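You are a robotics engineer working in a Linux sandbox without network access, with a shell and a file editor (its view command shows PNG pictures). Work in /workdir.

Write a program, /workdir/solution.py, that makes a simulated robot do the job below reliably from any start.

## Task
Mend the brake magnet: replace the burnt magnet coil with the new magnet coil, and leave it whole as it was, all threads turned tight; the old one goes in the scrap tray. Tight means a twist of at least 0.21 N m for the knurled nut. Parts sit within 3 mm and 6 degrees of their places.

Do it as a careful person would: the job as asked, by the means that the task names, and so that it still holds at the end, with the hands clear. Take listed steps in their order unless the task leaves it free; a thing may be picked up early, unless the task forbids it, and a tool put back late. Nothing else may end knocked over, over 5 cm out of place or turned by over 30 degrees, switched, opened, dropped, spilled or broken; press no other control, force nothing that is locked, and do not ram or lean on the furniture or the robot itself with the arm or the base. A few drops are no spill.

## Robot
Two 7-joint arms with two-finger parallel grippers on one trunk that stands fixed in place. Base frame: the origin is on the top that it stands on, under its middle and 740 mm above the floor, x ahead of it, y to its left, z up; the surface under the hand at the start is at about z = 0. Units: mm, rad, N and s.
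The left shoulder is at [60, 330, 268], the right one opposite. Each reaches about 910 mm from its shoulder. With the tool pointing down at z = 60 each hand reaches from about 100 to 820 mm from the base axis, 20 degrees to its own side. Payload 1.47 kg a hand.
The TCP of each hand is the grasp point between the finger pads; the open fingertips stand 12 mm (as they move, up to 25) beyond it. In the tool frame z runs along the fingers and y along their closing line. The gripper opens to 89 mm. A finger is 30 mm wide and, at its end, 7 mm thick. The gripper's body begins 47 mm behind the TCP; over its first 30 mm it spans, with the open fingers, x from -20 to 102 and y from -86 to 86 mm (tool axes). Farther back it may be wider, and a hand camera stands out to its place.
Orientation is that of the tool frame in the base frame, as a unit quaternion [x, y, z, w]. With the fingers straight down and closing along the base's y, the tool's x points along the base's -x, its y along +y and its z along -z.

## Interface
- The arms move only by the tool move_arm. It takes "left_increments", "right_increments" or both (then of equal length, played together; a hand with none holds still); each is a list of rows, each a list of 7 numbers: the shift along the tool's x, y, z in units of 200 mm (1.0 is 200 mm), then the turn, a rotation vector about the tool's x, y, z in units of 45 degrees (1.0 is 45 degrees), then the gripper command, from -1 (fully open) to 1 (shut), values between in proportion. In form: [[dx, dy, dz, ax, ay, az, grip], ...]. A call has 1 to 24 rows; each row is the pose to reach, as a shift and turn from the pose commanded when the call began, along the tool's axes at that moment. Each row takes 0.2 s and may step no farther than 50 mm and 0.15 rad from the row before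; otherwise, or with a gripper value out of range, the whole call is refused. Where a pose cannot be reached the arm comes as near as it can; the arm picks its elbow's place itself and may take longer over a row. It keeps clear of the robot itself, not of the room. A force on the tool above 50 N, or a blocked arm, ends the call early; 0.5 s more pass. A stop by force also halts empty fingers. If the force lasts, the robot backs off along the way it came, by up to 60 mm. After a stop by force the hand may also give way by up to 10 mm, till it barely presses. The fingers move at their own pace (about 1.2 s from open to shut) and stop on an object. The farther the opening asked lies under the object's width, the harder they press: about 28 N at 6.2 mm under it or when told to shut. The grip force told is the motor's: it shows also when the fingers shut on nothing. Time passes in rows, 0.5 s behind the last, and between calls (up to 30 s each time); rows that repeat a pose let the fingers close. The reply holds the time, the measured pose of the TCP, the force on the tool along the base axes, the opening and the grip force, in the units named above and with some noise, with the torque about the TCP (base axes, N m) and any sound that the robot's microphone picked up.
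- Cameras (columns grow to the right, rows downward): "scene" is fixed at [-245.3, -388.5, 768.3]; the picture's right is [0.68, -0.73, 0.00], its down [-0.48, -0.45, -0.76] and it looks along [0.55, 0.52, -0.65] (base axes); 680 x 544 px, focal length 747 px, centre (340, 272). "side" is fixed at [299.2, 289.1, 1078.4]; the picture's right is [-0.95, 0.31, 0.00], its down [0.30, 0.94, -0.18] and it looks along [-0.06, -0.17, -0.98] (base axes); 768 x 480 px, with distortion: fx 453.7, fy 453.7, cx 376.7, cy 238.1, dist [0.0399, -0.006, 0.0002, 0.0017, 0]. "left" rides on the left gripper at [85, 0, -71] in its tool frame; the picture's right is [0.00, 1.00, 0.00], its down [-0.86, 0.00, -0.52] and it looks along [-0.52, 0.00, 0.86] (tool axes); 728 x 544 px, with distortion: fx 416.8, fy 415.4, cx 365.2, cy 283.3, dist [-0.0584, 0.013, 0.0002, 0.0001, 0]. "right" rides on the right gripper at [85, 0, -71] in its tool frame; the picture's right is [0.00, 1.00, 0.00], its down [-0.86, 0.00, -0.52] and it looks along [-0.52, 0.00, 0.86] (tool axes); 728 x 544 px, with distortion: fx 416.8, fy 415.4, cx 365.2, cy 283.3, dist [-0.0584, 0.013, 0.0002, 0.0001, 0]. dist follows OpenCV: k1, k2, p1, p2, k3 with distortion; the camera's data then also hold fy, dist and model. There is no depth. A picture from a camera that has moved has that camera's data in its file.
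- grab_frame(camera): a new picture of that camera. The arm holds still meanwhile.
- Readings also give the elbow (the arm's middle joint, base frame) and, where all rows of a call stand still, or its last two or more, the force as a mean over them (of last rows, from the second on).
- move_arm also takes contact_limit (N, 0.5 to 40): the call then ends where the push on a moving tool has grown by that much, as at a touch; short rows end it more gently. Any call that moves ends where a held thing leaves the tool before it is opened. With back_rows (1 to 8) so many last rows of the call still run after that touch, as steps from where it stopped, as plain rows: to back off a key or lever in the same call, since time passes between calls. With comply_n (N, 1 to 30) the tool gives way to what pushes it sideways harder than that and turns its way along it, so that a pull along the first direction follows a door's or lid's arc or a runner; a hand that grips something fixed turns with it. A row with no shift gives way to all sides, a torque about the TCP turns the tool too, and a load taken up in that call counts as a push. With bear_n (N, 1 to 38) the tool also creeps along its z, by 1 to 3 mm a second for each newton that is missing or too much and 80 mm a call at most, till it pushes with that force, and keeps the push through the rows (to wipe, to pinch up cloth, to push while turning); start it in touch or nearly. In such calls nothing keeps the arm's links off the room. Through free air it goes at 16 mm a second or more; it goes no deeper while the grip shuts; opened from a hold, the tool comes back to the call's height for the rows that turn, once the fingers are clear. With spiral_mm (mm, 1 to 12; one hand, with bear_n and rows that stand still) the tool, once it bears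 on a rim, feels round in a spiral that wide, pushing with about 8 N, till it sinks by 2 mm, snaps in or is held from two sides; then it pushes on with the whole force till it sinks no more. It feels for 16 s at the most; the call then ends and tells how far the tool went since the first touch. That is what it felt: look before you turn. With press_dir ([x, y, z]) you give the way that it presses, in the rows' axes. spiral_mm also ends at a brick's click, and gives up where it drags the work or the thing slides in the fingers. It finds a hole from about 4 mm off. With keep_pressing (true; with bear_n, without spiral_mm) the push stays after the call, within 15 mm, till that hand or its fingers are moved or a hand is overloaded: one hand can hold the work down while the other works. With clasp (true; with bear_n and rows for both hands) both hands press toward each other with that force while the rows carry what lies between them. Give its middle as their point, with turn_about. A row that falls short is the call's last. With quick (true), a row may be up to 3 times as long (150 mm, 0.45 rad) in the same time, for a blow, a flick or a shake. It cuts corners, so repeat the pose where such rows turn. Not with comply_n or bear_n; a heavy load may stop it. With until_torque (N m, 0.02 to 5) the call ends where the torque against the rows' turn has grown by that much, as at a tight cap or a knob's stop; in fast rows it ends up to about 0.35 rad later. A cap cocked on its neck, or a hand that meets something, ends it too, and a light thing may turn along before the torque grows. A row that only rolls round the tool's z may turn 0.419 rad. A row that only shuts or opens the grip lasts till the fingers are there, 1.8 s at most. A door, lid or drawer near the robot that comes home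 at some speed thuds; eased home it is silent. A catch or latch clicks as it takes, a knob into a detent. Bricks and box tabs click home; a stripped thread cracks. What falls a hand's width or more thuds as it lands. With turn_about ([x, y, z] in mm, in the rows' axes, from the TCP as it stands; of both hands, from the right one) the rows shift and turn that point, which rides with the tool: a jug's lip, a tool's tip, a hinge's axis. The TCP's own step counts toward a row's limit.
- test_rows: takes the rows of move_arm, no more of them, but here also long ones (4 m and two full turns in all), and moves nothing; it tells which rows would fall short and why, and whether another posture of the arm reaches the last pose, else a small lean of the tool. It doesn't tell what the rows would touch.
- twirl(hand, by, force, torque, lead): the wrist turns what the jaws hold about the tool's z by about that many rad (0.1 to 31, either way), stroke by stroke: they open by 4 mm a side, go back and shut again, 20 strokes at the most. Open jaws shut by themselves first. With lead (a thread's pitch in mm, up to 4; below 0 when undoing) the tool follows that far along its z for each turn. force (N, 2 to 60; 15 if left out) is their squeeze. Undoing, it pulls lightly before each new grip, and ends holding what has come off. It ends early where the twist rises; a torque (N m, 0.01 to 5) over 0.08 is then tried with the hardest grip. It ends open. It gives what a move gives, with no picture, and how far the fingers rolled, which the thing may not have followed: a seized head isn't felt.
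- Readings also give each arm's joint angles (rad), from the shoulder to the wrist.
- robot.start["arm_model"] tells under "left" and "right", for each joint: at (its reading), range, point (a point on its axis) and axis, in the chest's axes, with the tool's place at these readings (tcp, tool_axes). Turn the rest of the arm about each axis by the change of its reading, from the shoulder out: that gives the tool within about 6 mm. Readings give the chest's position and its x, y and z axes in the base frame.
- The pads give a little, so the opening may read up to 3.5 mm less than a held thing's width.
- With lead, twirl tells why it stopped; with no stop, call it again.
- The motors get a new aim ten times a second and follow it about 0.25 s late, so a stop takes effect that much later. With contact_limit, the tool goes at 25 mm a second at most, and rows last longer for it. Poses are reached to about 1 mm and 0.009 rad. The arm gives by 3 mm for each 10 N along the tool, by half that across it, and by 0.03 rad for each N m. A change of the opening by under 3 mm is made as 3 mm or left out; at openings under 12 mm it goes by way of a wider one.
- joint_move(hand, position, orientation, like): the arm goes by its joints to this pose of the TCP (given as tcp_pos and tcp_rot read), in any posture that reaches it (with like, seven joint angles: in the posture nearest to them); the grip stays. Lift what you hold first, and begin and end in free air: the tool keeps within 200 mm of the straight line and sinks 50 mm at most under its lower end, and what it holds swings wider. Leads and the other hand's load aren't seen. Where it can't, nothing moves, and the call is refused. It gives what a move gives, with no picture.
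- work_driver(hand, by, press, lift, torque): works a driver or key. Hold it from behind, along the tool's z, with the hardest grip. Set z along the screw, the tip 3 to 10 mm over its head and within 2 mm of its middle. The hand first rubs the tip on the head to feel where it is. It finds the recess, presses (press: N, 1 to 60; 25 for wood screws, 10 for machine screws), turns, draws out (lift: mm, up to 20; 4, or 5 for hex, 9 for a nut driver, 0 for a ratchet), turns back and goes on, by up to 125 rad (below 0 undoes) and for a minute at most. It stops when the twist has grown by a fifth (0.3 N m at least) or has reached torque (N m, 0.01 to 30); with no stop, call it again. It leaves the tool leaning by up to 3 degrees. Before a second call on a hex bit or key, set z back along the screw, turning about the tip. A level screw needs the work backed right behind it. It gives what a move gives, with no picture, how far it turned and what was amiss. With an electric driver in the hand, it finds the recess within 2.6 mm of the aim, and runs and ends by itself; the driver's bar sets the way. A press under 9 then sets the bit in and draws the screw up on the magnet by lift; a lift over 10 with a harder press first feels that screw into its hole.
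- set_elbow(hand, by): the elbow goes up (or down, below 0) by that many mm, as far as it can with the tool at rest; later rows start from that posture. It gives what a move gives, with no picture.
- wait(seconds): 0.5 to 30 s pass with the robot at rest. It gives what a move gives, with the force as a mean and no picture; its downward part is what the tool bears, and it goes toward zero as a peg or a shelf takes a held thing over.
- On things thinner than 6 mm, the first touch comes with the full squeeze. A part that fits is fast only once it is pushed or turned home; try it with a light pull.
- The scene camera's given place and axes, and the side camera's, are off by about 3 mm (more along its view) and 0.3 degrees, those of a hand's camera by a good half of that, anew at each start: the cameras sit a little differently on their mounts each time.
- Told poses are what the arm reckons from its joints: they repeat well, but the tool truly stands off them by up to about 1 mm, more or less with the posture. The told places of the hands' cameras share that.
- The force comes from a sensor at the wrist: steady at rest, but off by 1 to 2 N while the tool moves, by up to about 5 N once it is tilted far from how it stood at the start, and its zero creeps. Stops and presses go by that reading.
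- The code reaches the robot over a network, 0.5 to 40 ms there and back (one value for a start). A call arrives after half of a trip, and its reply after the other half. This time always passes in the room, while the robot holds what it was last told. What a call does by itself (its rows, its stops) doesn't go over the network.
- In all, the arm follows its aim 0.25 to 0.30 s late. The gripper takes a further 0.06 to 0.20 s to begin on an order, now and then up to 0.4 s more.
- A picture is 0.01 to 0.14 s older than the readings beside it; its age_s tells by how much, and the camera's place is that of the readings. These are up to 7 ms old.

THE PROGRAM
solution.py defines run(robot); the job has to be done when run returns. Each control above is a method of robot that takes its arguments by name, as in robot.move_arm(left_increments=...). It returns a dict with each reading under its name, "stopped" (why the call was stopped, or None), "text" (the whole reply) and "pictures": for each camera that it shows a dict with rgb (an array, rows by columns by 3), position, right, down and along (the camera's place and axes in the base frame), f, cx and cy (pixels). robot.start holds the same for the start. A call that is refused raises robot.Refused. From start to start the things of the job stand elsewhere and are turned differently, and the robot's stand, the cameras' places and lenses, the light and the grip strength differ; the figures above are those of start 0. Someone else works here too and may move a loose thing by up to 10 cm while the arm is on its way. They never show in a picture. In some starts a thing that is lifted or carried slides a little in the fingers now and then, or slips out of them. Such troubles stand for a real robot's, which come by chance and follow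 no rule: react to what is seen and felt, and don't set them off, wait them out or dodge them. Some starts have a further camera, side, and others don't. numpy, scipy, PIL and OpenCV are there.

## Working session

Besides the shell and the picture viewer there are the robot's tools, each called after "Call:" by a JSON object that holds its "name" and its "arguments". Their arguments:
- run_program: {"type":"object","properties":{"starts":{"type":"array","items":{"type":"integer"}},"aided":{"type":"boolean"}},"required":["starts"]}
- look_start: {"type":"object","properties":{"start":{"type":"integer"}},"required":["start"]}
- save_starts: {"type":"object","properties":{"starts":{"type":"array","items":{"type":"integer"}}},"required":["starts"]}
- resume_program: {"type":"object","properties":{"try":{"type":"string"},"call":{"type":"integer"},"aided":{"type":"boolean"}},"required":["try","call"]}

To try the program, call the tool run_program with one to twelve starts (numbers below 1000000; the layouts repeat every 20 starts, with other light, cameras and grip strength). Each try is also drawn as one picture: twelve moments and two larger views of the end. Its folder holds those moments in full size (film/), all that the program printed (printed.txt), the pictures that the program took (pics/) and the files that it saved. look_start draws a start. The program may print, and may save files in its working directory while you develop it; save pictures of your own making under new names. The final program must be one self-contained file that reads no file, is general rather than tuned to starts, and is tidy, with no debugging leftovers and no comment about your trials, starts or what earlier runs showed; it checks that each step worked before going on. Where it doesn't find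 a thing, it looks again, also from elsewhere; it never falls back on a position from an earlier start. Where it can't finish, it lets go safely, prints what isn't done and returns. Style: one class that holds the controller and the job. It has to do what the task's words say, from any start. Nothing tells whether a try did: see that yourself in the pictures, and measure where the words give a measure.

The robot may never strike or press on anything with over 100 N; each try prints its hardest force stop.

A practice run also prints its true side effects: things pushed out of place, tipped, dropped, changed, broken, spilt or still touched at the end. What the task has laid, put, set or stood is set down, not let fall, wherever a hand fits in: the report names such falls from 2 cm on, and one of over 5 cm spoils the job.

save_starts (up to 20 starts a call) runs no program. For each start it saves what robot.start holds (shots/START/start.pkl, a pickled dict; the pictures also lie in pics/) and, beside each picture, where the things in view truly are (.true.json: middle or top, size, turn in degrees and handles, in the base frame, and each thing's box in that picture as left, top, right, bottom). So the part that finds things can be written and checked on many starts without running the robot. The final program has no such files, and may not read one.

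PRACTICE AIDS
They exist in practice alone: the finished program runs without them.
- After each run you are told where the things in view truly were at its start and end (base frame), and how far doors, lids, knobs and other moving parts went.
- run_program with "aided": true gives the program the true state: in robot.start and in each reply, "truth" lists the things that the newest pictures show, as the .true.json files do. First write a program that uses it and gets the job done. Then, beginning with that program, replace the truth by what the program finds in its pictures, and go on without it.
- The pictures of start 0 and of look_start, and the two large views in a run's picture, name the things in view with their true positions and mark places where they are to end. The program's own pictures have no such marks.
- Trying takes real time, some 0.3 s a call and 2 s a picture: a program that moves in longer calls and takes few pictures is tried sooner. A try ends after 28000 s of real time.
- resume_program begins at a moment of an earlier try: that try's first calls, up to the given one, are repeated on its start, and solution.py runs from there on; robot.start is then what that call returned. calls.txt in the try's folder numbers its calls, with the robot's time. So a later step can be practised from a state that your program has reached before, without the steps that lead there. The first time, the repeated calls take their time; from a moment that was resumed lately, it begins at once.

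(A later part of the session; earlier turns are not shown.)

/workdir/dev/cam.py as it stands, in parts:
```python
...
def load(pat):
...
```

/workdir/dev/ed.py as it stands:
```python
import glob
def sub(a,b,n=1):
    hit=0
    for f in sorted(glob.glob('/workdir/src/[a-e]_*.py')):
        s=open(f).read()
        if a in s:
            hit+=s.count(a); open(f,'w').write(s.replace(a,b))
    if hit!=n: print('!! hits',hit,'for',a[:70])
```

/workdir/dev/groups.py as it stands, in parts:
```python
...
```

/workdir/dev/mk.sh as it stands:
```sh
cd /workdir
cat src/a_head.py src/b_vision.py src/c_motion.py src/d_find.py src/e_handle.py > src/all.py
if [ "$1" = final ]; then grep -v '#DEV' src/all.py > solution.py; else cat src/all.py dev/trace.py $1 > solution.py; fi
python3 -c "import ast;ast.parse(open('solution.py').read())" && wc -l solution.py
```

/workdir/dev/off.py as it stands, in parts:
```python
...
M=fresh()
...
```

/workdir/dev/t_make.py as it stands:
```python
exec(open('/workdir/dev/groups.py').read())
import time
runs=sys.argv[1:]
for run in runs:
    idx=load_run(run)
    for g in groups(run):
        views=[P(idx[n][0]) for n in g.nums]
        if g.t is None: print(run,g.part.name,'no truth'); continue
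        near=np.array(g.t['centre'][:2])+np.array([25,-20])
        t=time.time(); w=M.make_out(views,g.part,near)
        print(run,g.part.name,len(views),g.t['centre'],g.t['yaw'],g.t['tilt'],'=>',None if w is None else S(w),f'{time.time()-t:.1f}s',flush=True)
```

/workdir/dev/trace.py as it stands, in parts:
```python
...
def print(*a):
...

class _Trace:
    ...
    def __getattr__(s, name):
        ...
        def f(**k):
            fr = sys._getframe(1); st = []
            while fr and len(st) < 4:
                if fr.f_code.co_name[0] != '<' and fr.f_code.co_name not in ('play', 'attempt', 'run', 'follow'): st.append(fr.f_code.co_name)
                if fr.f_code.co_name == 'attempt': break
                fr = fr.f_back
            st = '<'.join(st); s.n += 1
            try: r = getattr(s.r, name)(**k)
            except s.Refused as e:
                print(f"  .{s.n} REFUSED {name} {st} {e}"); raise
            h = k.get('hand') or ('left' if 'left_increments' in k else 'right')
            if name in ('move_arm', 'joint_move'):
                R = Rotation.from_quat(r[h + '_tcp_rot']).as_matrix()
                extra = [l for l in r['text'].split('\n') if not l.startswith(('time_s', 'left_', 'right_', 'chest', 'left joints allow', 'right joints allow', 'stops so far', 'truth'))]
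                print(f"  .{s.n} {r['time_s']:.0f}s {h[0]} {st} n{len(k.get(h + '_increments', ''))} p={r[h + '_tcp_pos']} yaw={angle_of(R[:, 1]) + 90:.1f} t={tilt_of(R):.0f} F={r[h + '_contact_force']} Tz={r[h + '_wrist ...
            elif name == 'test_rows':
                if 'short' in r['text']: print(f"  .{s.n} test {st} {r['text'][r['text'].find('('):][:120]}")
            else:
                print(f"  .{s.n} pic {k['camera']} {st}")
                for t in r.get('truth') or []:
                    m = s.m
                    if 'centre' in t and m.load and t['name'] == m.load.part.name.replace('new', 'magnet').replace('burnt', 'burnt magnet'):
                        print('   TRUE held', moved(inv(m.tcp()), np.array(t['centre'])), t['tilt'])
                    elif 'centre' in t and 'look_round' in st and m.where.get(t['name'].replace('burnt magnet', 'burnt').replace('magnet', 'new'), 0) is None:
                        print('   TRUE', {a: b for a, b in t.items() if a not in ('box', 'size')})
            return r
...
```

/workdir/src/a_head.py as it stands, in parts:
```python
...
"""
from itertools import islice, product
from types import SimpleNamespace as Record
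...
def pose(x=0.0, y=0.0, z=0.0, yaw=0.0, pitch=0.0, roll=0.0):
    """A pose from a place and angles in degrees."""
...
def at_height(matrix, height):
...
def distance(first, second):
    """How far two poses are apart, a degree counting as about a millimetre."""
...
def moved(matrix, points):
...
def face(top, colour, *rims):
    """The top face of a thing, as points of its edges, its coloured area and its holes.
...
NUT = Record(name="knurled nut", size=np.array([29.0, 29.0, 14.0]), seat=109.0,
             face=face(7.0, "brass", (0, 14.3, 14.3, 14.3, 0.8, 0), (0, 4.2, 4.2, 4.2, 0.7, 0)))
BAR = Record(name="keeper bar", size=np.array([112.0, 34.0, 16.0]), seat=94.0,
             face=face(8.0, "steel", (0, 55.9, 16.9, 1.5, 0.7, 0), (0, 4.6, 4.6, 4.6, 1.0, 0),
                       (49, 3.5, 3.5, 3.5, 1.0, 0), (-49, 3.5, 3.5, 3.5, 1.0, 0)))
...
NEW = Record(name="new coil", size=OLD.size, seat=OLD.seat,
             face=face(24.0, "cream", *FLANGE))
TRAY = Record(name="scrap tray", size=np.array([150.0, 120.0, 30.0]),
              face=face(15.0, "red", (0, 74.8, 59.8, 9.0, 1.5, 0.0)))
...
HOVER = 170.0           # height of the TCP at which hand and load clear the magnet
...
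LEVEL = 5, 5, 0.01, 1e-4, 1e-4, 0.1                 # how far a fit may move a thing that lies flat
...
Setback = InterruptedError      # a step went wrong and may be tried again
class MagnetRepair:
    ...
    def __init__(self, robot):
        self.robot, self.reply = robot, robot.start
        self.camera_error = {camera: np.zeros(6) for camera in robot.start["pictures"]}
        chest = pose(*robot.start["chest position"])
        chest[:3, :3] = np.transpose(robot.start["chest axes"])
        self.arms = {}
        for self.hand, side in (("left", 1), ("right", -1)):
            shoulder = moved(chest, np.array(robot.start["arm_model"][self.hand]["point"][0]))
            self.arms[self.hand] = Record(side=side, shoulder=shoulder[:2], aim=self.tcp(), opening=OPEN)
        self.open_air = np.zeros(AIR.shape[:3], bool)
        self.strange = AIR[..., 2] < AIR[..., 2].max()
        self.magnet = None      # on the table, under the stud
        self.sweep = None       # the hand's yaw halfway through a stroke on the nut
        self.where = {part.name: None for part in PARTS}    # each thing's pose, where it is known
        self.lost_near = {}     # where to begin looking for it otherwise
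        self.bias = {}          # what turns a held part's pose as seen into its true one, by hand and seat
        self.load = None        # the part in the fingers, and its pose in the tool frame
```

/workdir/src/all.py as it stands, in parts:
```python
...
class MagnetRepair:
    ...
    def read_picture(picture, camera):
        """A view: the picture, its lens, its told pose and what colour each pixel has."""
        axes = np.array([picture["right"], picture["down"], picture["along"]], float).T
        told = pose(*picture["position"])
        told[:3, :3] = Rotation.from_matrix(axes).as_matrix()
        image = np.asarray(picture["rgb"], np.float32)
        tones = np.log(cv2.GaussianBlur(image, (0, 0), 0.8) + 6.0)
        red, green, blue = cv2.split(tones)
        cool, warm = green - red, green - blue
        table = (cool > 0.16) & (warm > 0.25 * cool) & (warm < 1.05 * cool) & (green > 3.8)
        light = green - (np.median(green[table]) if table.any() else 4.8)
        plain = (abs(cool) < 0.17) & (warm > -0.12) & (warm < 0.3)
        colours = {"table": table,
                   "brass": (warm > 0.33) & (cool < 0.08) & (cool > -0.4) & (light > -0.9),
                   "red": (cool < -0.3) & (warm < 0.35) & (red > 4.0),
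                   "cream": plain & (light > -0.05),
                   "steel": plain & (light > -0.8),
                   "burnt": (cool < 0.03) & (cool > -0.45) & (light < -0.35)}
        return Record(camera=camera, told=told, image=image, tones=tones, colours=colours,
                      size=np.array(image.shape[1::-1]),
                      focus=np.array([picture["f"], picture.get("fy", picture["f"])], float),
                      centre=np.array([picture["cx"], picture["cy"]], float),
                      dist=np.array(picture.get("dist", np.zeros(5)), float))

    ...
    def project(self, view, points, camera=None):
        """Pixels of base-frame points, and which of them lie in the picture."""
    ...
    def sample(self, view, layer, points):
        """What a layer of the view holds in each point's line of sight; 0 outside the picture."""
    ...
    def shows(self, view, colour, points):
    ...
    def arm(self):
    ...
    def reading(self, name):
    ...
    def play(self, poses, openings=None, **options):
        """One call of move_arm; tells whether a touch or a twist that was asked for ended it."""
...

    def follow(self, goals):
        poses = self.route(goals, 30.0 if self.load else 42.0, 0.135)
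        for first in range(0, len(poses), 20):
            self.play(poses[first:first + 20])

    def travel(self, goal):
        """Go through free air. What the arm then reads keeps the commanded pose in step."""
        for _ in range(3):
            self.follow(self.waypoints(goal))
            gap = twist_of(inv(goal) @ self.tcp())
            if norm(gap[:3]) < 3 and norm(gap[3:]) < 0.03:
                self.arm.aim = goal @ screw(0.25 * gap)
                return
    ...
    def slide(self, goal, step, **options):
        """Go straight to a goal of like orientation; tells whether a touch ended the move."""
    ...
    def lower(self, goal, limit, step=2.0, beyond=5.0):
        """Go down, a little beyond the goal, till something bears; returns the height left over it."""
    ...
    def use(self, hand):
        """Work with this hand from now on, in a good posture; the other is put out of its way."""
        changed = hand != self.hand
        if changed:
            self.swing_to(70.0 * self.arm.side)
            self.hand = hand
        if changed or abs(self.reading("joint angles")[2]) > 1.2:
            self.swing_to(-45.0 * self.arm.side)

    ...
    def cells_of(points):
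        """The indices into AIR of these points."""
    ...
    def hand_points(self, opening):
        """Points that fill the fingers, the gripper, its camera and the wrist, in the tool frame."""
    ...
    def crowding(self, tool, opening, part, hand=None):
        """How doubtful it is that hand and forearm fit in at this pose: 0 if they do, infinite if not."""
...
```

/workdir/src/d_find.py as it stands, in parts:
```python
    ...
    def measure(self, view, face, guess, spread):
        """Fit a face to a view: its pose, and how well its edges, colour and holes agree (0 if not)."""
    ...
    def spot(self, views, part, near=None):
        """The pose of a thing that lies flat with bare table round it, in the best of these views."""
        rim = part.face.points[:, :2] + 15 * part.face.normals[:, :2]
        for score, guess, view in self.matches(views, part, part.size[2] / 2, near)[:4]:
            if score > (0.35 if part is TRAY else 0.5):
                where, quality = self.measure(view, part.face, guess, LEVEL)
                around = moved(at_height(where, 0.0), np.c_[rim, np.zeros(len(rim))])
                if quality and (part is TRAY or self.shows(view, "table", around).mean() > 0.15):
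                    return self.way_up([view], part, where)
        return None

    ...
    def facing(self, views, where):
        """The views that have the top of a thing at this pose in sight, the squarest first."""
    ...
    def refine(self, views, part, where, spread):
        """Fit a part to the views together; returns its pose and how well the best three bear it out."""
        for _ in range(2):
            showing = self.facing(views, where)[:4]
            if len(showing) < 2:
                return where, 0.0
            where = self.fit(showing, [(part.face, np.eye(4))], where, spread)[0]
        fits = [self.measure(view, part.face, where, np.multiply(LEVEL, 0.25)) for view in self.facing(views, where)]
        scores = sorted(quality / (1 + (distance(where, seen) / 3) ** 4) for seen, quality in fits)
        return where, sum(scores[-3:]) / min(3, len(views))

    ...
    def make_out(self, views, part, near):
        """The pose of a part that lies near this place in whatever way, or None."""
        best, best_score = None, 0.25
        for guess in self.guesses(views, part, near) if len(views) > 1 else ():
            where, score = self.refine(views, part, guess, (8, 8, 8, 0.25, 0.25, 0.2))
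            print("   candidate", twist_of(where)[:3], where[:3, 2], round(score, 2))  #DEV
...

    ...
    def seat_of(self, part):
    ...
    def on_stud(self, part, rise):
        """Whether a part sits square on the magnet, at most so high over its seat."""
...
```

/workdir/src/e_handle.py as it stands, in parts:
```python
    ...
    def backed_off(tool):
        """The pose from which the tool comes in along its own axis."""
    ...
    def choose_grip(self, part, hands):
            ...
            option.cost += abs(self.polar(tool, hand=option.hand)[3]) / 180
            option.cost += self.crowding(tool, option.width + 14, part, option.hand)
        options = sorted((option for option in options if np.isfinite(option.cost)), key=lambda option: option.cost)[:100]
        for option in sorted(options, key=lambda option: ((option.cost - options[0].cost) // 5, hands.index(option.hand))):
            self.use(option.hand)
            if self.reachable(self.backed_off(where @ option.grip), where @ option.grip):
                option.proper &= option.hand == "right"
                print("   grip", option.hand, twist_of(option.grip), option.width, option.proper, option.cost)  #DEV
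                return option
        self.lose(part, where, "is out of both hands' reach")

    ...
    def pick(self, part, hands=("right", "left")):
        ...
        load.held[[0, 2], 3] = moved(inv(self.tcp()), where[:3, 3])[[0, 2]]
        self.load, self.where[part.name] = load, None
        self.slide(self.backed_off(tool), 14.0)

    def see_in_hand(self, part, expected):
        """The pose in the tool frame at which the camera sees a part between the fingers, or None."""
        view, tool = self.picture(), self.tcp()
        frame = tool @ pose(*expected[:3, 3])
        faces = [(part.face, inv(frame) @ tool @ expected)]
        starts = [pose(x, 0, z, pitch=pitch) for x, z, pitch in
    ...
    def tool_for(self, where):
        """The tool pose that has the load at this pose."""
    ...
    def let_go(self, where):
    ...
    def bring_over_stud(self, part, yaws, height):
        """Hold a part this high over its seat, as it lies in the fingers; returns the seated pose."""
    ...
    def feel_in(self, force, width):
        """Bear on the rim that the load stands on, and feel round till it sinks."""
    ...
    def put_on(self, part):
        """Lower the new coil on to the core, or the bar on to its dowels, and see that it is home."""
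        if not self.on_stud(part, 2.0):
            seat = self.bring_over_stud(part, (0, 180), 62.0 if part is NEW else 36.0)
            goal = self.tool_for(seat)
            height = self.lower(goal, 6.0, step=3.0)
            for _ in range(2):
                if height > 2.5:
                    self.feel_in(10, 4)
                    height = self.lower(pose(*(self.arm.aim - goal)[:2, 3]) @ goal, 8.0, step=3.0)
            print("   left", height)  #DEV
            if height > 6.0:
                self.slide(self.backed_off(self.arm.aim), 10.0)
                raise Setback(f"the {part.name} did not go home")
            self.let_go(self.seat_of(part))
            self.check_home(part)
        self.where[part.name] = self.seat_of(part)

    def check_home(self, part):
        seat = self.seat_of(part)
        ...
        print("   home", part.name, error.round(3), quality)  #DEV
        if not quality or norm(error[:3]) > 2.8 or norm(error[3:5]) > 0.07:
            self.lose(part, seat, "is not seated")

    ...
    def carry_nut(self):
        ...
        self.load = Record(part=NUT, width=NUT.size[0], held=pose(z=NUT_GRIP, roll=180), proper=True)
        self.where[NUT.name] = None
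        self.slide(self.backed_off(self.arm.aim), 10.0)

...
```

Call:
{"name": "save_starts", "arguments": {"starts": [200,201,202,203,204,205,206,207,208,209,210,211,212,213,214,215,216,217,218,219]}}

```text
shots/200: start.pkl, pics/000_scene.true.json, pics/000_right.true.json, pics/000_left.true.json, pics/000_side.true.json
shots/201: start.pkl, pics/000_scene.true.json, pics/000_right.true.json, pics/000_left.true.json, pics/000_side.true.json
shots/202: start.pkl, pics/000_scene.true.json, pics/000_right.true.json, pics/000_left.true.json, pics/000_side.true.json
shots/203: start.pkl, pics/000_scene.true.json, pics/000_right.true.json, pics/000_left.true.json, pics/000_side.true.json
shots/204: start.pkl, pics/000_scene.true.json, pics/000_right.true.json, pics/000_left.true.json, pics/000_side.true.json
shots/205: start.pkl, pics/000_scene.true.json, pics/000_right.true.json, pics/000_left.true.json, pics/000_side.true.json
shots/206: start.pkl, pics/000_scene.true.json, pics/000_right.true.json, pics/000_left.true.json, pics/000_side.true.json
shots/207: start.pkl, pics/000_scene.true.json, pics/000_right.true.json, pics/000_left.true.json, pics/000_side.true.json
shots/208: start.pkl, pics/000_scene.true.json, pics/000_right.true.json, pics/000_left.true.json, pics/000_side.true.json
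shots/209: start.pkl, pics/000_scene.true.json, pics/000_right.true.json, pics/000_left.true.json, pics/000_side.true.json
shots/210: start.pkl, pics/000_scene.true.json, pics/000_right.true.json, pics/000_left.true.json, pics/000_side.true.json
shots/211: start.pkl, pics/000_scene.true.json, pics/000_right.true.json, pics/000_left.true.json, pics/000_side.true.json
shots/212: start.pkl, pics/000_scene.true.json, pics/000_right.true.json, pics/000_left.true.json, pics/000_side.true.json
shots/213: start.pkl, pics/000_scene.true.json, pics/000_right.true.json, pics/000_left.true.json, pics/000_side.true.json
shots/214: start.pkl, pics/000_scene.true.json, pics/000_right.true.json, pics/000_left.true.json, pics/000_side.true.json
shots/215: start.pkl, pics/000_scene.true.json, pics/000_right.true.json, pics/000_left.true.json, pics/000_side.true.json
shots/216: start.pkl, pics/000_scene.true.json, pics/000_right.true.json, pics/000_left.true.json, pics/000_side.true.json
shots/217: start.pkl, pics/000_scene.true.json, pics/000_right.true.json, pics/000_left.true.json, pics/000_side.true.json
shots/218: start.pkl, pics/000_scene.true.json, pics/000_right.true.json, pics/000_left.true.json, pics/000_side.true.json
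shots/219: start.pkl, pics/000_scene.true.json, pics/000_right.true.json, pics/000_left.true.json, pics/000_side.true.json
```

```bash
cd /workdir && cat shots/100/pics/000_right.true.json | head -c 1200; echo; cat > dev/t_cast.py <<'E'
exec(open('/workdir/dev/off.py').read())
import collections
D=collections.defaultdict(list)
for s in list(range(20))+list(range(100,120))+list(range(200,220)):
    st=pickle.load(open(f'/workdir/shots/{s}/start.pkl','rb'))
    tr={}
    for cam in st['pictures']:
        j=json.load(open(f'/workdir/shots/{s}/pics/000_{cam}.true.json'))
        j=j if isinstance(j,list) else j.get('things',j)
        for t in j: tr[t['name']]=t
    M.camera_error={c:np.zeros(6) for c in st['pictures']}
    for cam,p in st['pictures'].items():
        v=M.read_picture(p,cam); r,g,b=cv2.split(v.tones)
        gm=np.median(g[v.colours['table']]); tab=np.median(v.tones[v.colours['table']],axis=0)
        for nm,part in (('magnet coil',NEW),('keeper bar',BAR),('knurled nut',NUT)):
            if nm not in tr or 'centre' not in tr[nm]: continue
            t=tr[nm]; w=pose(*t['centre'],t['yaw']); pts=moved(w,part.face.area)
            if not M.project(v,pts)[1].all(): continue
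            tn=np.median(M.sample(v,v.tones,pts),axis=0)
            D[nm,cam].append((s,tn[1]-tn[0],tn[1]-tn[2],tn[1]-gm,M.shows(v,part.face.colour,pts).mean(),tab[1]-tab[0],tab[1]-tab[2],gm))
pickle.dump(dict(D),open('/tmp/cast.pkl','wb'))
for k,a in sorted(D.items()):
    a=np.array(a); print(k,len(a))
    for i,n in enumerate('cool warm light share tcool twarm tgreen'.split()): print('    ',n,np.percentile(a[:,i+1],[0,5,25,50,75,95,100]))
E
python3 dev/t_cast.py
```

```text
{"time_s": 0.0, "things": [{"name": "magnet coil", "centre": [334.0, 75.0, 24.0], "size": [54.0, 57.0, 48.0], "yaw": 144.0, "tilt": 0, "foot_top_z": [0.0, 48.0], "box": [478, 35, 568, 119]}, {"name": "keeper bar", "centre": [245.0, 100.0, 94.0], "size": [112.0, 34.0, 16.0], "yaw": -90.0, "tilt": 0, "foot_top_z": [86.0, 102.0]}, {"name": "knurled nut", "centre": [245.0, 100.0, 109.0], "size": [29.0, 29.0, 14.0], "yaw": -90.0, "tilt": 0, "foot_top_z": [102.0, 116.0]}, {"name": "burnt magnet coil", "centre": [245.0, 100.0, 58.0], "size": [54.0, 57.0, 48.0], "yaw": -90.0, "tilt": 0, "foot_top_z": [34.0, 82.0], "box": [536, -8, 622, 7]}, {"name": "scrap tray", "top": [250.0, -150.0, 4.0], "size": [144.0, 114.0], "yaw": -90.0}, {"name": "leaflet", "centre": [621.0, 258.0, 133.0], "size": [420.0, 193.0, 265.0], "yaw": -90.0, "tilt": 0, "foot_top_z": [0.0, 265.0], "box": [448, 244, 754, 524]}, {"name": "scrap tray", "centre": [250.0, -150.0, 15.0], "size": [150.0, 120.0, 30.0], "yaw": -90.0, "tilt": 0, "foot_top_z": [0.0, 30.0], "box": [196, -11, 366, 51]}, {"name": "brake motor", "centre": [598.0, -270.0, 82.0], "size": [253.0, 137.0, 163.0], "yaw": -82.0, "tilt": 0, "foot_top_z": [0.0, 1
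('keeper bar', 'left') 2
     cool [-0.08 -0.08 -0.07 -0.05 -0.04 -0.03 -0.03]
     warm [0.16 0.16 0.17 0.18 0.19 0.2  0.21]
     light [-0.18 -0.17 -0.13 -0.08 -0.03  0.01  0.02]
     share [0.75 0.75 0.75 0.75 0.76 0.76 0.76]
     tcool [0.39 0.39 0.39 0.4  0.41 0.41 0.41]
     twarm [0.26 0.26 0.26 0.26 0.26 0.26 0.26]
     tgreen [4.84 4.85 4.88 4.91 4.95 4.98 4.99]
('keeper bar', 'right') 1
     cool [-0.08 -0.08 -0.08 -0.08 -0.08 -0.08 -0.08]
     warm [0.11 0.11 0.11 0.11 0.11 0.11 0.11]
     light [-0.07 -0.07 -0.07 -0.07 -0.07 -0.07 -0.07]
     share [0.75 0.75 0.75 0.75 0.75 0.75 0.75]
     tcool [0.33 0.33 0.33 0.33 0.33 0.33 0.33]
     twarm [0.21 0.21 0.21 0.21 0.21 0.21 0.21]
     tgreen [4.92 4.92 4.92 4.92 4.92 4.92 4.92]
('keeper bar', 'scene') 60
     cool [-0.13 -0.1  -0.07 -0.04 -0.    0.03  0.15]
     warm [0.05 0.06 0.13 0.17 0.23 0.34 0.42]
     light [-0.59 -0.39 -0.18 -0.01  0.11  0.34  0.38]
     share [0.38 0.51 0.66 0.71 0.75 0.81 0.89]
     tcool [0.33 0.36 0.4  0.44 0.49 0.55 0.58]
     twarm [0.16 0.19 0.22 0.24 0.27 0.31 0.33]
     tgreen [4.46 4.53 4.64 4.71 4.81 4.86 4.9 ]
('keeper bar', 'side') 60
     cool [-0.11 -0.09 -0.05 -0.02 -0.    0.03  0.05]
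     warm [0.07 0.11 0.15 0.18 0.21 0.25 0.35]
     light [-0.35 -0.32 -0.22 -0.16 -0.1  -0.03  0.17]
     share [0.65 0.67 0.71 0.73 0.75 0.77 0.78]
     tcool [0.34 0.36 0.4  0.45 0.48 0.54 0.57]
     twarm [0.14 0.18 0.22 0.23 0.26 0.29 0.39]
     tgreen [4.48 4.53 4.67 4.74 4.81 4.87 4.98]
('knurled nut', 'left') 3
     cool [-0.23 -0.22 -0.21 -0.19 -0.18 -0.17 -0.16]
     warm [0.93 0.94 0.98 1.03 1.07 1.11 1.12]
     light [0.03 0.04 0.07 0.11 0.13 0.15 0.15]
     share [0.98 0.98 0.99 1.   1.   1.   1.  ]
     tcool [0.39 0.39 0.4  0.41 0.47 0.52 0.53]
     twarm [0.23 0.24 0.25 0.26 0.26 0.26 0.26]
     tgreen [4.84 4.85 4.87 4.9  4.94 4.98 4.99]
('knurled nut', 'right') 4
     cool [-0.24 -0.24 -0.22 -0.2  -0.18 -0.17 -0.16]
     warm [0.96 0.96 0.98 0.99 1.03 1.09 1.11]
     light [-0.06 -0.05 -0.02  0.04  0.09  0.11  0.12]
     share [0.98 0.98 0.99 1.   1.   1.   1.  ]
     tcool [0.32 0.32 0.33 0.36 0.4  0.42 0.42]
     twarm [0.15 0.15 0.16 0.19 0.22 0.23 0.24]
     tgreen [4.67 4.69 4.81 4.88 4.91 4.92 4.92]
('knurled nut', 'scene') 60
     cool [-0.27 -0.23 -0.18 -0.14 -0.11 -0.02 -0.02]
     warm [0.18 0.28 0.6  0.76 0.94 1.03 1.05]
     light [-0.25 -0.16  0.03  0.2   0.42  0.64  0.76]
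     share [0.04 0.38 0.72 0.87 0.98 1.   1.  ]
     tcool [0.33 0.36 0.4  0.44 0.49 0.55 0.58]
     twarm [0.16 0.19 0.22 0.24 0.27 0.31 0.33]
     tgreen [4.46 4.53 4.64 4.71 4.81 4.86 4.9 ]
('knurled nut', 'side') 60
     cool [-0.26 -0.24 -0.19 -0.17 -0.15 -0.1  -0.07]
     warm [0.46 0.8  0.88 0.92 0.98 1.02 1.05]
     light [-0.16 -0.11 -0.04  0.05  0.13  0.25  0.45]
     share [0.85 0.91 0.97 1.   1.   1.   1.  ]
     tcool [0.34 0.36 0.4  0.45 0.48 0.54 0.57]
     twarm [0.14 0.18 0.22 0.23 0.26 0.29 0.39]
     tgreen [4.48 4.53 4.67 4.74 4.81 4.87 4.98]
('magnet coil', 'left') 15
     cool [-0.13 -0.1  -0.05 -0.04 -0.03  0.02  0.07]
     warm [0.05 0.07 0.09 0.11 0.13 0.16 0.17]
     light [0.33 0.33 0.39 0.42 0.45 0.48 0.51]
     share [0.78 0.8  0.94 0.99 1.   1.   1.  ]
     tcool [0.38 0.39 0.43 0.47 0.51 0.57 0.63]
     twarm [0.16 0.18 0.21 0.24 0.26 0.3  0.31]
     tgreen [4.54 4.61 4.7  4.78 4.83 4.91 4.93]
('magnet coil', 'right') 11
     cool [-0.09 -0.09 -0.06 -0.05 -0.03 -0.02 -0.01]
     warm [0.09 0.09 0.11 0.11 0.12 0.15 0.16]
     light [0.3  0.33 0.36 0.38 0.43 0.47 0.48]
     share [0.86 0.87 0.94 0.98 0.99 1.   1.  ]
     tcool [0.32 0.32 0.35 0.38 0.41 0.44 0.45]
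     twarm [0.17 0.18 0.21 0.22 0.23 0.24 0.24]
     tgreen [4.67 4.71 4.8  4.85 4.9  4.92 4.92]
('magnet coil', 'scene') 60
     cool [-0.1  -0.07 -0.05 -0.04 -0.02  0.05  0.17]
     warm [-0.08  0.06  0.1   0.12  0.15  0.2   0.24]
     light [-0.55 -0.    0.33  0.43  0.48  0.56  0.63]
     share [0.32 0.5  0.71 0.83 0.95 1.   1.  ]
     tcool [0.33 0.36 0.4  0.44 0.49 0.55 0.58]
     twarm [0.16 0.19 0.22 0.24 0.27 0.31 0.33]
     tgreen [4.46 4.53 4.64 4.71 4.81 4.86 4.9 ]
('magnet coil', 'side') 60
     cool [-0.09 -0.08 -0.05 -0.04 -0.02  0.01  0.03]
     warm [0.01 0.07 0.11 0.12 0.15 0.17 0.19]
     light [0.2  0.31 0.38 0.4  0.47 0.51 0.74]
     share [0.75 0.77 0.85 0.95 0.98 1.   1.  ]
     tcool [0.34 0.36 0.4  0.45 0.48 0.54 0.57]
     twarm [0.14 0.18 0.22 0.23 0.26 0.29 0.39]
     tgreen [4.48 4.53 4.67 4.74 4.81 4.87 4.98]
```

```bash
cd /workdir && cat > /tmp/e2.py <<'E'
import sys; sys.path.insert(0,'/workdir/dev')
from ed import sub
sub('''table = (cool > 0.16) & (warm > 0.25 * cool) & (warm < 1.05 * cool) & (green > 3.8)''',
    '''table = (cool > 0.16) & (warm > 0.15 * cool) & (warm < cool + 0.15) & (green > 3.8)''')
sub('''(warm > -0.12) & (warm < 0.3)''','''(warm > -0.12) & (warm < 0.4)''')
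sub('''        """The pose of a thing that lies flat with bare table round it, in the best of these views."""''',
    '''        """The pose of a thing that lies flat on the table, in the best of these views.

        A part that is not expected near a given place has to have bare table round it.
        """''')
sub('''                if quality and (part is TRAY or self.shows(view, "table", around).mean() > 0.15):''',
    '''                if quality and (part is TRAY or near is not None or self.shows(view, "table", around).mean() > 0.15):''')
sub('''        fits = [self.measure(view, part.face, where, np.multiply(LEVEL, 0.25)) for view in self.facing(views, where)]
        scores = sorted(quality / (1 + (distance(where, seen) / 3) ** 4) for seen, quality in fits)
        return where, sum(scores[-3:]) / min(3, len(views))''',
'''        scores = []
        for side in (where, where @ pose(roll=180)):
            fits = [self.measure(view, part.face, side, np.multiply(LEVEL, 0.25)) for view in self.facing(views, side)]
            scores += [quality / (1 + (distance(side, seen) / 3) ** 4) for seen, quality in fits]
        return where, sum(sorted(scores)[-3:]) / min(3, len(views))''')
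sub('best, best_score = None, 0.25','best, best_score = None, 0.2')
# check_home / put_on
sub('''        if not quality or norm(error[:3]) > 2.8 or norm(error[3:5]) > 0.07:''',
    '''        if not quality or norm(error[:2]) > 2.5 or error[2] > 2.8 or norm(error[3:5]) > 0.07:''')
s=open('/workdir/src/e_handle.py').read()
a=s.index('        if not self.on_stud(part, 2.0):'); b=s.index('    def check_home')
s=s[:a]+'''        seat = self.bring_over_stud(part, (0, 180), 62.0 if part is NEW else 36.0)
        goal = self.tool_for(seat)
        height = self.lower(goal, 6.0, step=3.0)
        for _ in range(2):
            if height > 2.5:
                self.feel_in(10, 4)
                height = self.lower(pose(*(self.arm.aim - goal)[:2, 3]) @ goal, 8.0, step=3.0)
        print("   left", height)  #DEV
        if height > 6.0:
            self.lift()
            raise Setback(f"the {part.name} did not go home")
        self.let_go(self.seat_of(part))
        self.check_home(part)

'''+s[b:]
open('/workdir/src/e_handle.py','w').write(s)
# lifting
sub('''        self.load, self.where[part.name] = load, None
        self.slide(self.backed_off(tool), 14.0)
''','''        self.load, self.where[part.name] = load, None
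        self.tried.clear()
        self.lift()

    def lift(self):
        """Take the load straight up, clear of the magnet."""
        self.slide(at_height(self.arm.aim, max(HOVER, self.arm.aim[2, 3] + 30)), 12.0)
''')
sub('''        self.where[NUT.name] = None
        self.slide(self.backed_off(self.arm.aim), 10.0)''','''        self.where[NUT.name] = None
        self.lift()''')
sub('''            self.slide(self.backed_off(self.arm.aim), 10.0)
            raise Setback("the nut did not go on to the stud")''','''            self.lift()
            raise Setback("the nut did not go on to the stud")''')
# failed grips
sub('''            option.cost += self.crowding(tool, option.width + 14, part, option.hand)
''','''            option.cost += self.crowding(tool, option.width + 14, part, option.hand)
            option.cost += 3 * sum(distance(tool, tried) < 20 for tried in self.tried)
''')
sub('''                option.proper &= option.hand == "right"
''','''                option.proper &= option.hand == "right"
                self.tried.append(where @ option.grip)
''')
sub('''        self.load = None        # the part''','''        self.tried = []         # the tool poses set out for since a part was last picked up
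        self.load = None        # the part''')
# guarded travel, elbow
sub('''    def follow(self, goals):
        poses = self.route(goals, 30.0 if self.load else 42.0, 0.135)
        for first in range(0, len(poses), 20):
            self.play(poses[first:first + 20])
''','''    def follow(self, goals):
        """Go through the goals; slowly and ready to stop where the air has not been seen to be free."""
        body = self.hand_points(self.arm.opening)
        route = self.route(goals, 30.0 if self.load else 42.0, 0.135)
        if len(route) > 6 and abs(self.reading("joint angles")[2]) > 0.45:
            self.reply = self.robot.set_elbow(hand=self.hand, by=150)
        for doubtful, poses in groupby(route, lambda tool: self.strange[self.cells_of(moved(tool, body))].any()):
            poses, options = list(poses), {"contact_limit": 10} if doubtful else {}
            for first in range(0, len(poses), 20):
                if self.play(poses[first:first + 20], **options) and doubtful:
                    raise Setback("the hand touched something")
''')
sub('from itertools import islice, product','from itertools import groupby, islice, product')
sub('''        if changed or abs(self.reading("joint angles")[2]) > 1.2:''',
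    '''        cramped = norm(self.arm.aim[:2, 3] - self.arm.shoulder * (1, -1)) < 190
        if changed or cramped or abs(self.reading("joint angles")[2]) > 1.2:''')
E
python3 /tmp/e2.py; python3 dev/t_make.py 017_start2 020_start11 2>&1 | grep '=>'
```

```text
017_start2 burnt coil 6 [284.0, -43.0, 24.0] 78.0 0 => [283.97 -44.8   24.01] [77.56 -0.   -0.  ] 4.3s
017_start2 burnt coil 1 [304.0, -255.0, 24.0] 177.0 0 => None 0.0s
017_start2 burnt coil 6 [332.0, -62.0, 24.0] -155.0 180 => [332.3  -61.88  24.  ] [25.41  0.    0.  ] 4.3s
017_start2 burnt coil 6 [367.0, 109.0, 29.0] -151.0 90 => [366.59 109.91  29.33] [28.64 -0.47 90.37] 35.2s
017_start2 burnt coil 6 [350.0, -288.0, 24.0] 66.0 180 => [ 349.58 -288.42   24.  ] [66.41 -0.   -0.  ] 2.9s
020_start11 keeper bar 6 [145.0, 50.0, 94.0] -90.0 0 => [145.13  49.79  94.  ] [90.39  0.   -0.  ] 8.8s
```

```bash
cd /workdir && python3 -c "
import pickle,numpy as np
np.set_printoptions(precision=2,suppress=True,linewidth=200)
s=pickle.load(open('shots/0/start.pkl','rb'))
for h in ('left','right'):
    m=s['arm_model'][h]; print(h); print(np.array(m['at'])); print(np.array(m['axis'])); print(np.array(m['range']).T)
"; grep -h 'swing_to' runs/020_start2/trace.txt | cut -c1-160 | head
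```

```text
left
[ 1.4  -0.85 -0.8   2.24 -0.57  1.56 -2.34]
[[ 0.    0.   -1.  ]
 [ 0.99  0.17  0.  ]
 [ 0.12 -0.74 -0.66]
 [ 0.61  0.59 -0.54]
 [-0.69  0.72  0.  ]
 [ 0.72  0.69  0.  ]
 [-0.   -0.    1.  ]]
[[-3.05 -2.02 -3.05 -0.05 -3.05 -1.66 -3.05]
 [ 3.05  2.06  3.05  3.16  3.05  3.11  3.05]]
right
[ 0.98 -0.32 -0.3   1.94 -0.09  1.51 -2.44]
[[ 0.    0.    1.  ]
 [-0.83  0.55  0.  ]
 [-0.17 -0.26  0.95]
 [-0.64  0.76  0.09]
 [ 0.76  0.64 -0.06]
 [-0.64  0.76  0.  ]
 [-0.    0.   -1.  ]]
[[-3.05 -2.02 -3.05 -0.05 -3.05 -1.66 -3.05]
 [ 3.05  2.06  3.05  3.16  3.05  3.11  3.05]]
  .1 4s l swing_to<use<find_everything n0 p=[189.7, 688.1, 374.7] yaw=69.9 t=0 F=[-0.2, 0.0, -0.1] Tz=0.0 w=88.8 q3=-0.9
  .2 8s r swing_to<use<find_everything n0 p=[328.2, -61.5, 375.2] yaw=45.2 t=0 F=[0.1, -0.2, 0.0] Tz=0.0 w=88.8 q3=0.1
  .106 221s r slide<rise_to<swing_to<use n10 p=[410.0, -130.0, 365.0] yaw=135.2 t=0 F=[0.0, -0.3, -0.1] Tz=-0.01 w=47.5 q3=-1.0
  .107 223s r swing_to<use<choose_grip<approach n0 p=[328.3, -61.4, 374.8] yaw=44.9 t=0 F=[-0.2, -0.3, -0.1] Tz=-0.01 w=47.5 q3=0.1
  .167 303s r slide<rise_to<swing_to<use n7 p=[165.0, 264.4, 364.1] yaw=105.3 t=0 F=[0.0, -0.2, -0.2] Tz=-0.01 w=88.8 q3=0.6
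  .168 307s r swing_to<use<choose_grip<approach n0 p=[190.8, -686.5, 375.0] yaw=-69.9 t=0 F=[-0.1, -0.1, 0.0] Tz=0.0 w=88.8 q3=0.0
  .169 310s l swing_to<use<choose_grip<approach n0 p=[329.2, 62.1, 375.5] yaw=-45.2 t=0 F=[0.1, -0.3, 0.2] Tz=-0.01 w=88.8 q3=0.7
  .199 359s l slide<rise_to<swing_to<use n4 p=[91.0, 203.1, 365.2] yaw=69.6 t=0 F=[-0.1, -0.1, 0.0] Tz=-0.01 w=88.8 q3=0.2
  .200 361s l swing_to<use<choose_grip<approach n0 p=[189.3, 687.3, 374.7] yaw=69.9 t=0 F=[0.1, -0.4, 0.2] Tz=0.0 w=88.8 q3=-0.9
  .201 364s r swing_to<use<choose_grip<approach n0 p=[329.1, -60.6, 375.1] yaw=44.9 t=0 F=[-0.1, 0.3, 0.3] Tz=-0.02 w=88.8 q3=0.1
```

```bash
cd /workdir && python3 - <<'E'
import sys; sys.path.insert(0,'/workdir/dev')
from ed import sub
sub('like=[np.radians(bearing), -0.4','like=[-self.arm.side * np.radians(bearing), -0.4')
E
sed -i "s/if name in ('move_arm', 'joint_move'):/if name in ('move_arm', 'joint_move', 'set_elbow'):/" dev/trace.py; sh dev/mk.sh
```

```text
1370 solution.py
```

Call:
{"name": "run_program", "arguments": {"starts": [10,11,5,6,7,9], "aided": true}}

```text
start 10: the program ran to its end; ended at 550 s after 283 calls; force stops 0; side effects: none; picture: runs/025_start10/film.png
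truly, at the start (base frame, mm): magnet coil middle [273.0, 303.0, 24.0], turned 6.0 degrees; keeper bar middle [245.0, 0.0, 94.0], turned -90.0 degrees; knurled nut middle [245.0, 0.0, 109.0], turned -90.0 degrees; burnt magnet coil middle [245.0, 0.0, 58.0], turned -90.0 degrees; scrap tray top [250.0, -250.0, 4.0], turned -90.0 degrees; leaflet middle [497.0, 5.0, 133.0], turned -88.0 degrees; scrap tray middle [250.0, -250.0, 15.0], turned -90.0 degrees; brake motor middle [599.0, -370.0, 82.0], turned -82.0 degrees
truly, at the end (base frame, mm): magnet coil middle [245.0, -1.0, 58.0], turned 90.0 degrees; keeper bar middle [245.0, 0.0, 94.0], turned 90.0 degrees; knurled nut middle [245.0, 0.0, 109.0], turned 52.0 degrees; burnt magnet coil middle [257.0, -249.0, 28.0], turned -90.0 degrees; scrap tray top [250.0, -250.0, 4.0], turned -90.0 degrees; leaflet middle [497.0, 5.0, 133.0], turned -88.0 degrees; scrap tray middle [250.0, -250.0, 15.0], turned -90.0 degrees
the nut took a twist of 0.35 N m

start 11: the program ran to its end; ended at 560 s after 332 calls; force stops 0; side effects: none; picture: runs/025_start11/film.png
truly, at the start (base frame, mm): magnet coil middle [137.0, 220.0, 24.0], turned -67.0 degrees; keeper bar middle [145.0, 50.0, 94.0], turned -90.0 degrees; knurled nut middle [145.0, 50.0, 109.0], turned -90.0 degrees; burnt magnet coil middle [145.0, 50.0, 58.0], turned -90.0 degrees; scrap tray top [150.0, -200.0, 4.0], turned -90.0 degrees; brake motor middle [499.0, -320.0, 82.0], turned -82.0 degrees; leaflet middle [399.0, 69.0, 133.0], turned -111.0 degrees; hook-up chart middle [796.0, -190.0, 183.0], turned 90.0 degrees
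truly, at the end (base frame, mm): magnet coil middle [144.0, 50.0, 58.0], turned -90.0 degrees; keeper bar middle [145.0, 50.0, 94.0], turned -90.0 degrees; knurled nut middle [145.0, 50.0, 109.0], turned 45.0 degrees; burnt magnet coil middle [159.0, -163.0, 28.0], turned -90.0 degrees; scrap tray top [150.0, -200.0, 4.0], turned -90.0 degrees; leaflet middle [405.0, 75.0, 133.0], turned -111.0 degrees; scrap tray middle [150.0, -200.0, 15.0], turned -90.0 degrees
the nut took a twist of 0.33 N m

start 5: the program ran to its end; ended at 475 s after 254 calls; force stops 0; side effects: none; picture: runs/025_start5/film.png
truly, at the start (base frame, mm): magnet coil middle [198.0, 236.0, 24.0], turned -90.0 degrees; keeper bar middle [145.0, 100.0, 94.0], turned -90.0 degrees; knurled nut middle [145.0, 100.0, 109.0], turned -90.0 degrees; burnt magnet coil middle [145.0, 100.0, 58.0], turned -90.0 degrees; scrap tray top [150.0, -150.0, 4.0], turned -90.0 degrees; leaflet middle [528.0, 92.0, 133.0], turned -91.0 degrees; brake motor middle [498.0, -270.0, 82.0], turned -82.0 degrees
truly, at the end (base frame, mm): magnet coil middle [145.0, 100.0, 58.0], turned -91.0 degrees; keeper bar middle [145.0, 100.0, 94.0], turned -90.0 degrees; knurled nut middle [145.0, 100.0, 109.0], turned 48.0 degrees; burnt magnet coil middle [159.0, -133.0, 28.0], turned -90.0 degrees; scrap tray top [150.0, -150.0, 4.0], turned -90.0 degrees; scrap tray middle [150.0, -150.0, 15.0], turned -90.0 degrees; leaflet middle [528.0, 92.0, 133.0], turned -91.0 degrees
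the nut took a twist of 0.41 N m

start 6: the program ran to its end; ended at 539 s after 276 calls; force stops 0; side effects: none; picture: runs/025_start6/film.png
truly, at the start (base frame, mm): magnet coil middle [189.0, 278.0, 24.0], turned -72.0 degrees; keeper bar middle [245.0, 100.0, 94.0], turned -90.0 degrees; knurled nut middle [245.0, 100.0, 109.0], turned -90.0 degrees; burnt magnet coil middle [245.0, 100.0, 58.0], turned -90.0 degrees; scrap tray top [250.0, -150.0, 4.0], turned -90.0 degrees; scrap tray middle [250.0, -150.0, 15.0], turned -90.0 degrees; leaflet middle [548.0, 178.0, 133.0], turned -94.0 degrees; brake motor middle [598.0, -270.0, 82.0], turned -82.0 degrees; end shield middle [325.0, -380.0, 12.0], turned 4.0 degrees
truly, at the end (base frame, mm): magnet coil middle [246.0, 100.0, 58.0], turned -90.0 degrees; keeper bar middle [245.0, 100.0, 94.0], turned -90.0 degrees; knurled nut middle [245.0, 100.0, 109.0], turned 35.0 degrees; burnt magnet coil middle [244.0, -150.0, 28.0], turned -90.0 degrees; scrap tray top [250.0, -150.0, 4.0], turned -90.0 degrees; leaflet middle [548.0, 178.0, 133.0], turned -94.0 degrees; scrap tray middle [250.0, -150.0, 15.0], turned -90.0 degrees
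the nut took a twist of 0.33 N m

start 7: the program ran to its end; ended at 510 s after 273 calls; force stops 0; side effects: none; picture: runs/025_start7/film.png
truly, at the start (base frame, mm): magnet coil middle [285.0, 183.0, 24.0], turned -139.0 degrees; keeper bar middle [195.0, 50.0, 94.0], turned -90.0 degrees; knurled nut middle [195.0, 50.0, 109.0], turned -90.0 degrees; burnt magnet coil middle [195.0, 50.0, 58.0], turned -90.0 degrees; scrap tray top [200.0, -200.0, 4.0], turned -90.0 degrees; leaflet middle [495.0, 166.0, 133.0], turned -88.0 degrees; brake motor middle [548.0, -320.0, 82.0], turned -82.0 degrees; scrap tray middle [200.0, -200.0, 15.0], turned -90.0 degrees; end shield middle [275.0, -430.0, 12.0], turned 4.0 degrees
truly, at the end (base frame, mm): magnet coil middle [196.0, 51.0, 58.0], turned -90.0 degrees; keeper bar middle [195.0, 50.0, 94.0], turned -90.0 degrees; knurled nut middle [195.0, 50.0, 109.0], turned -158.0 degrees; burnt magnet coil middle [208.0, -181.0, 28.0], turned -90.0 degrees; scrap tray top [200.0, -200.0, 4.0], turned -90.0 degrees; leaflet middle [495.0, 166.0, 133.0], turned -88.0 degrees; scrap tray middle [200.0, -200.0, 15.0], turned -90.0 degrees
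trying again: the knurled nut was missed
the nut took a twist of 0.29 N m

start 9: the program ran to its end; ended at 479 s after 242 calls; force stops 0; side effects: none; picture: runs/025_start9/film.png
truly, at the start (base frame, mm): magnet coil middle [391.0, 114.0, 24.0], turned 79.0 degrees; keeper bar middle [245.0, 100.0, 94.0], turned -90.0 degrees; knurled nut middle [245.0, 100.0, 109.0], turned -90.0 degrees; burnt magnet coil middle [245.0, 100.0, 58.0], turned -90.0 degrees; scrap tray top [250.0, -150.0, 4.0], turned -90.0 degrees; leaflet middle [609.0, 169.0, 133.0], turned -77.0 degrees; scrap tray middle [250.0, -150.0, 15.0], turned -90.0 degrees; brake motor middle [598.0, -270.0, 82.0], turned -82.0 degrees; end shield middle [325.0, -380.0, 12.0], turned 4.0 degrees
truly, at the end (base frame, mm): magnet coil middle [244.0, 99.0, 58.0], turned 90.0 degrees; keeper bar middle [245.0, 100.0, 94.0], turned -90.0 degrees; knurled nut middle [245.0, 100.0, 109.0], turned 50.0 degrees; burnt magnet coil middle [258.0, -148.0, 28.0], turned -89.0 degrees; scrap tray top [250.0, -150.0, 4.0], turned -90.0 degrees; scrap tray middle [250.0, -150.0, 15.0], turned -90.0 degrees; leaflet middle [609.0, 169.0, 133.0], turned -77.0 degrees
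the nut took a twist of 0.36 N m
```

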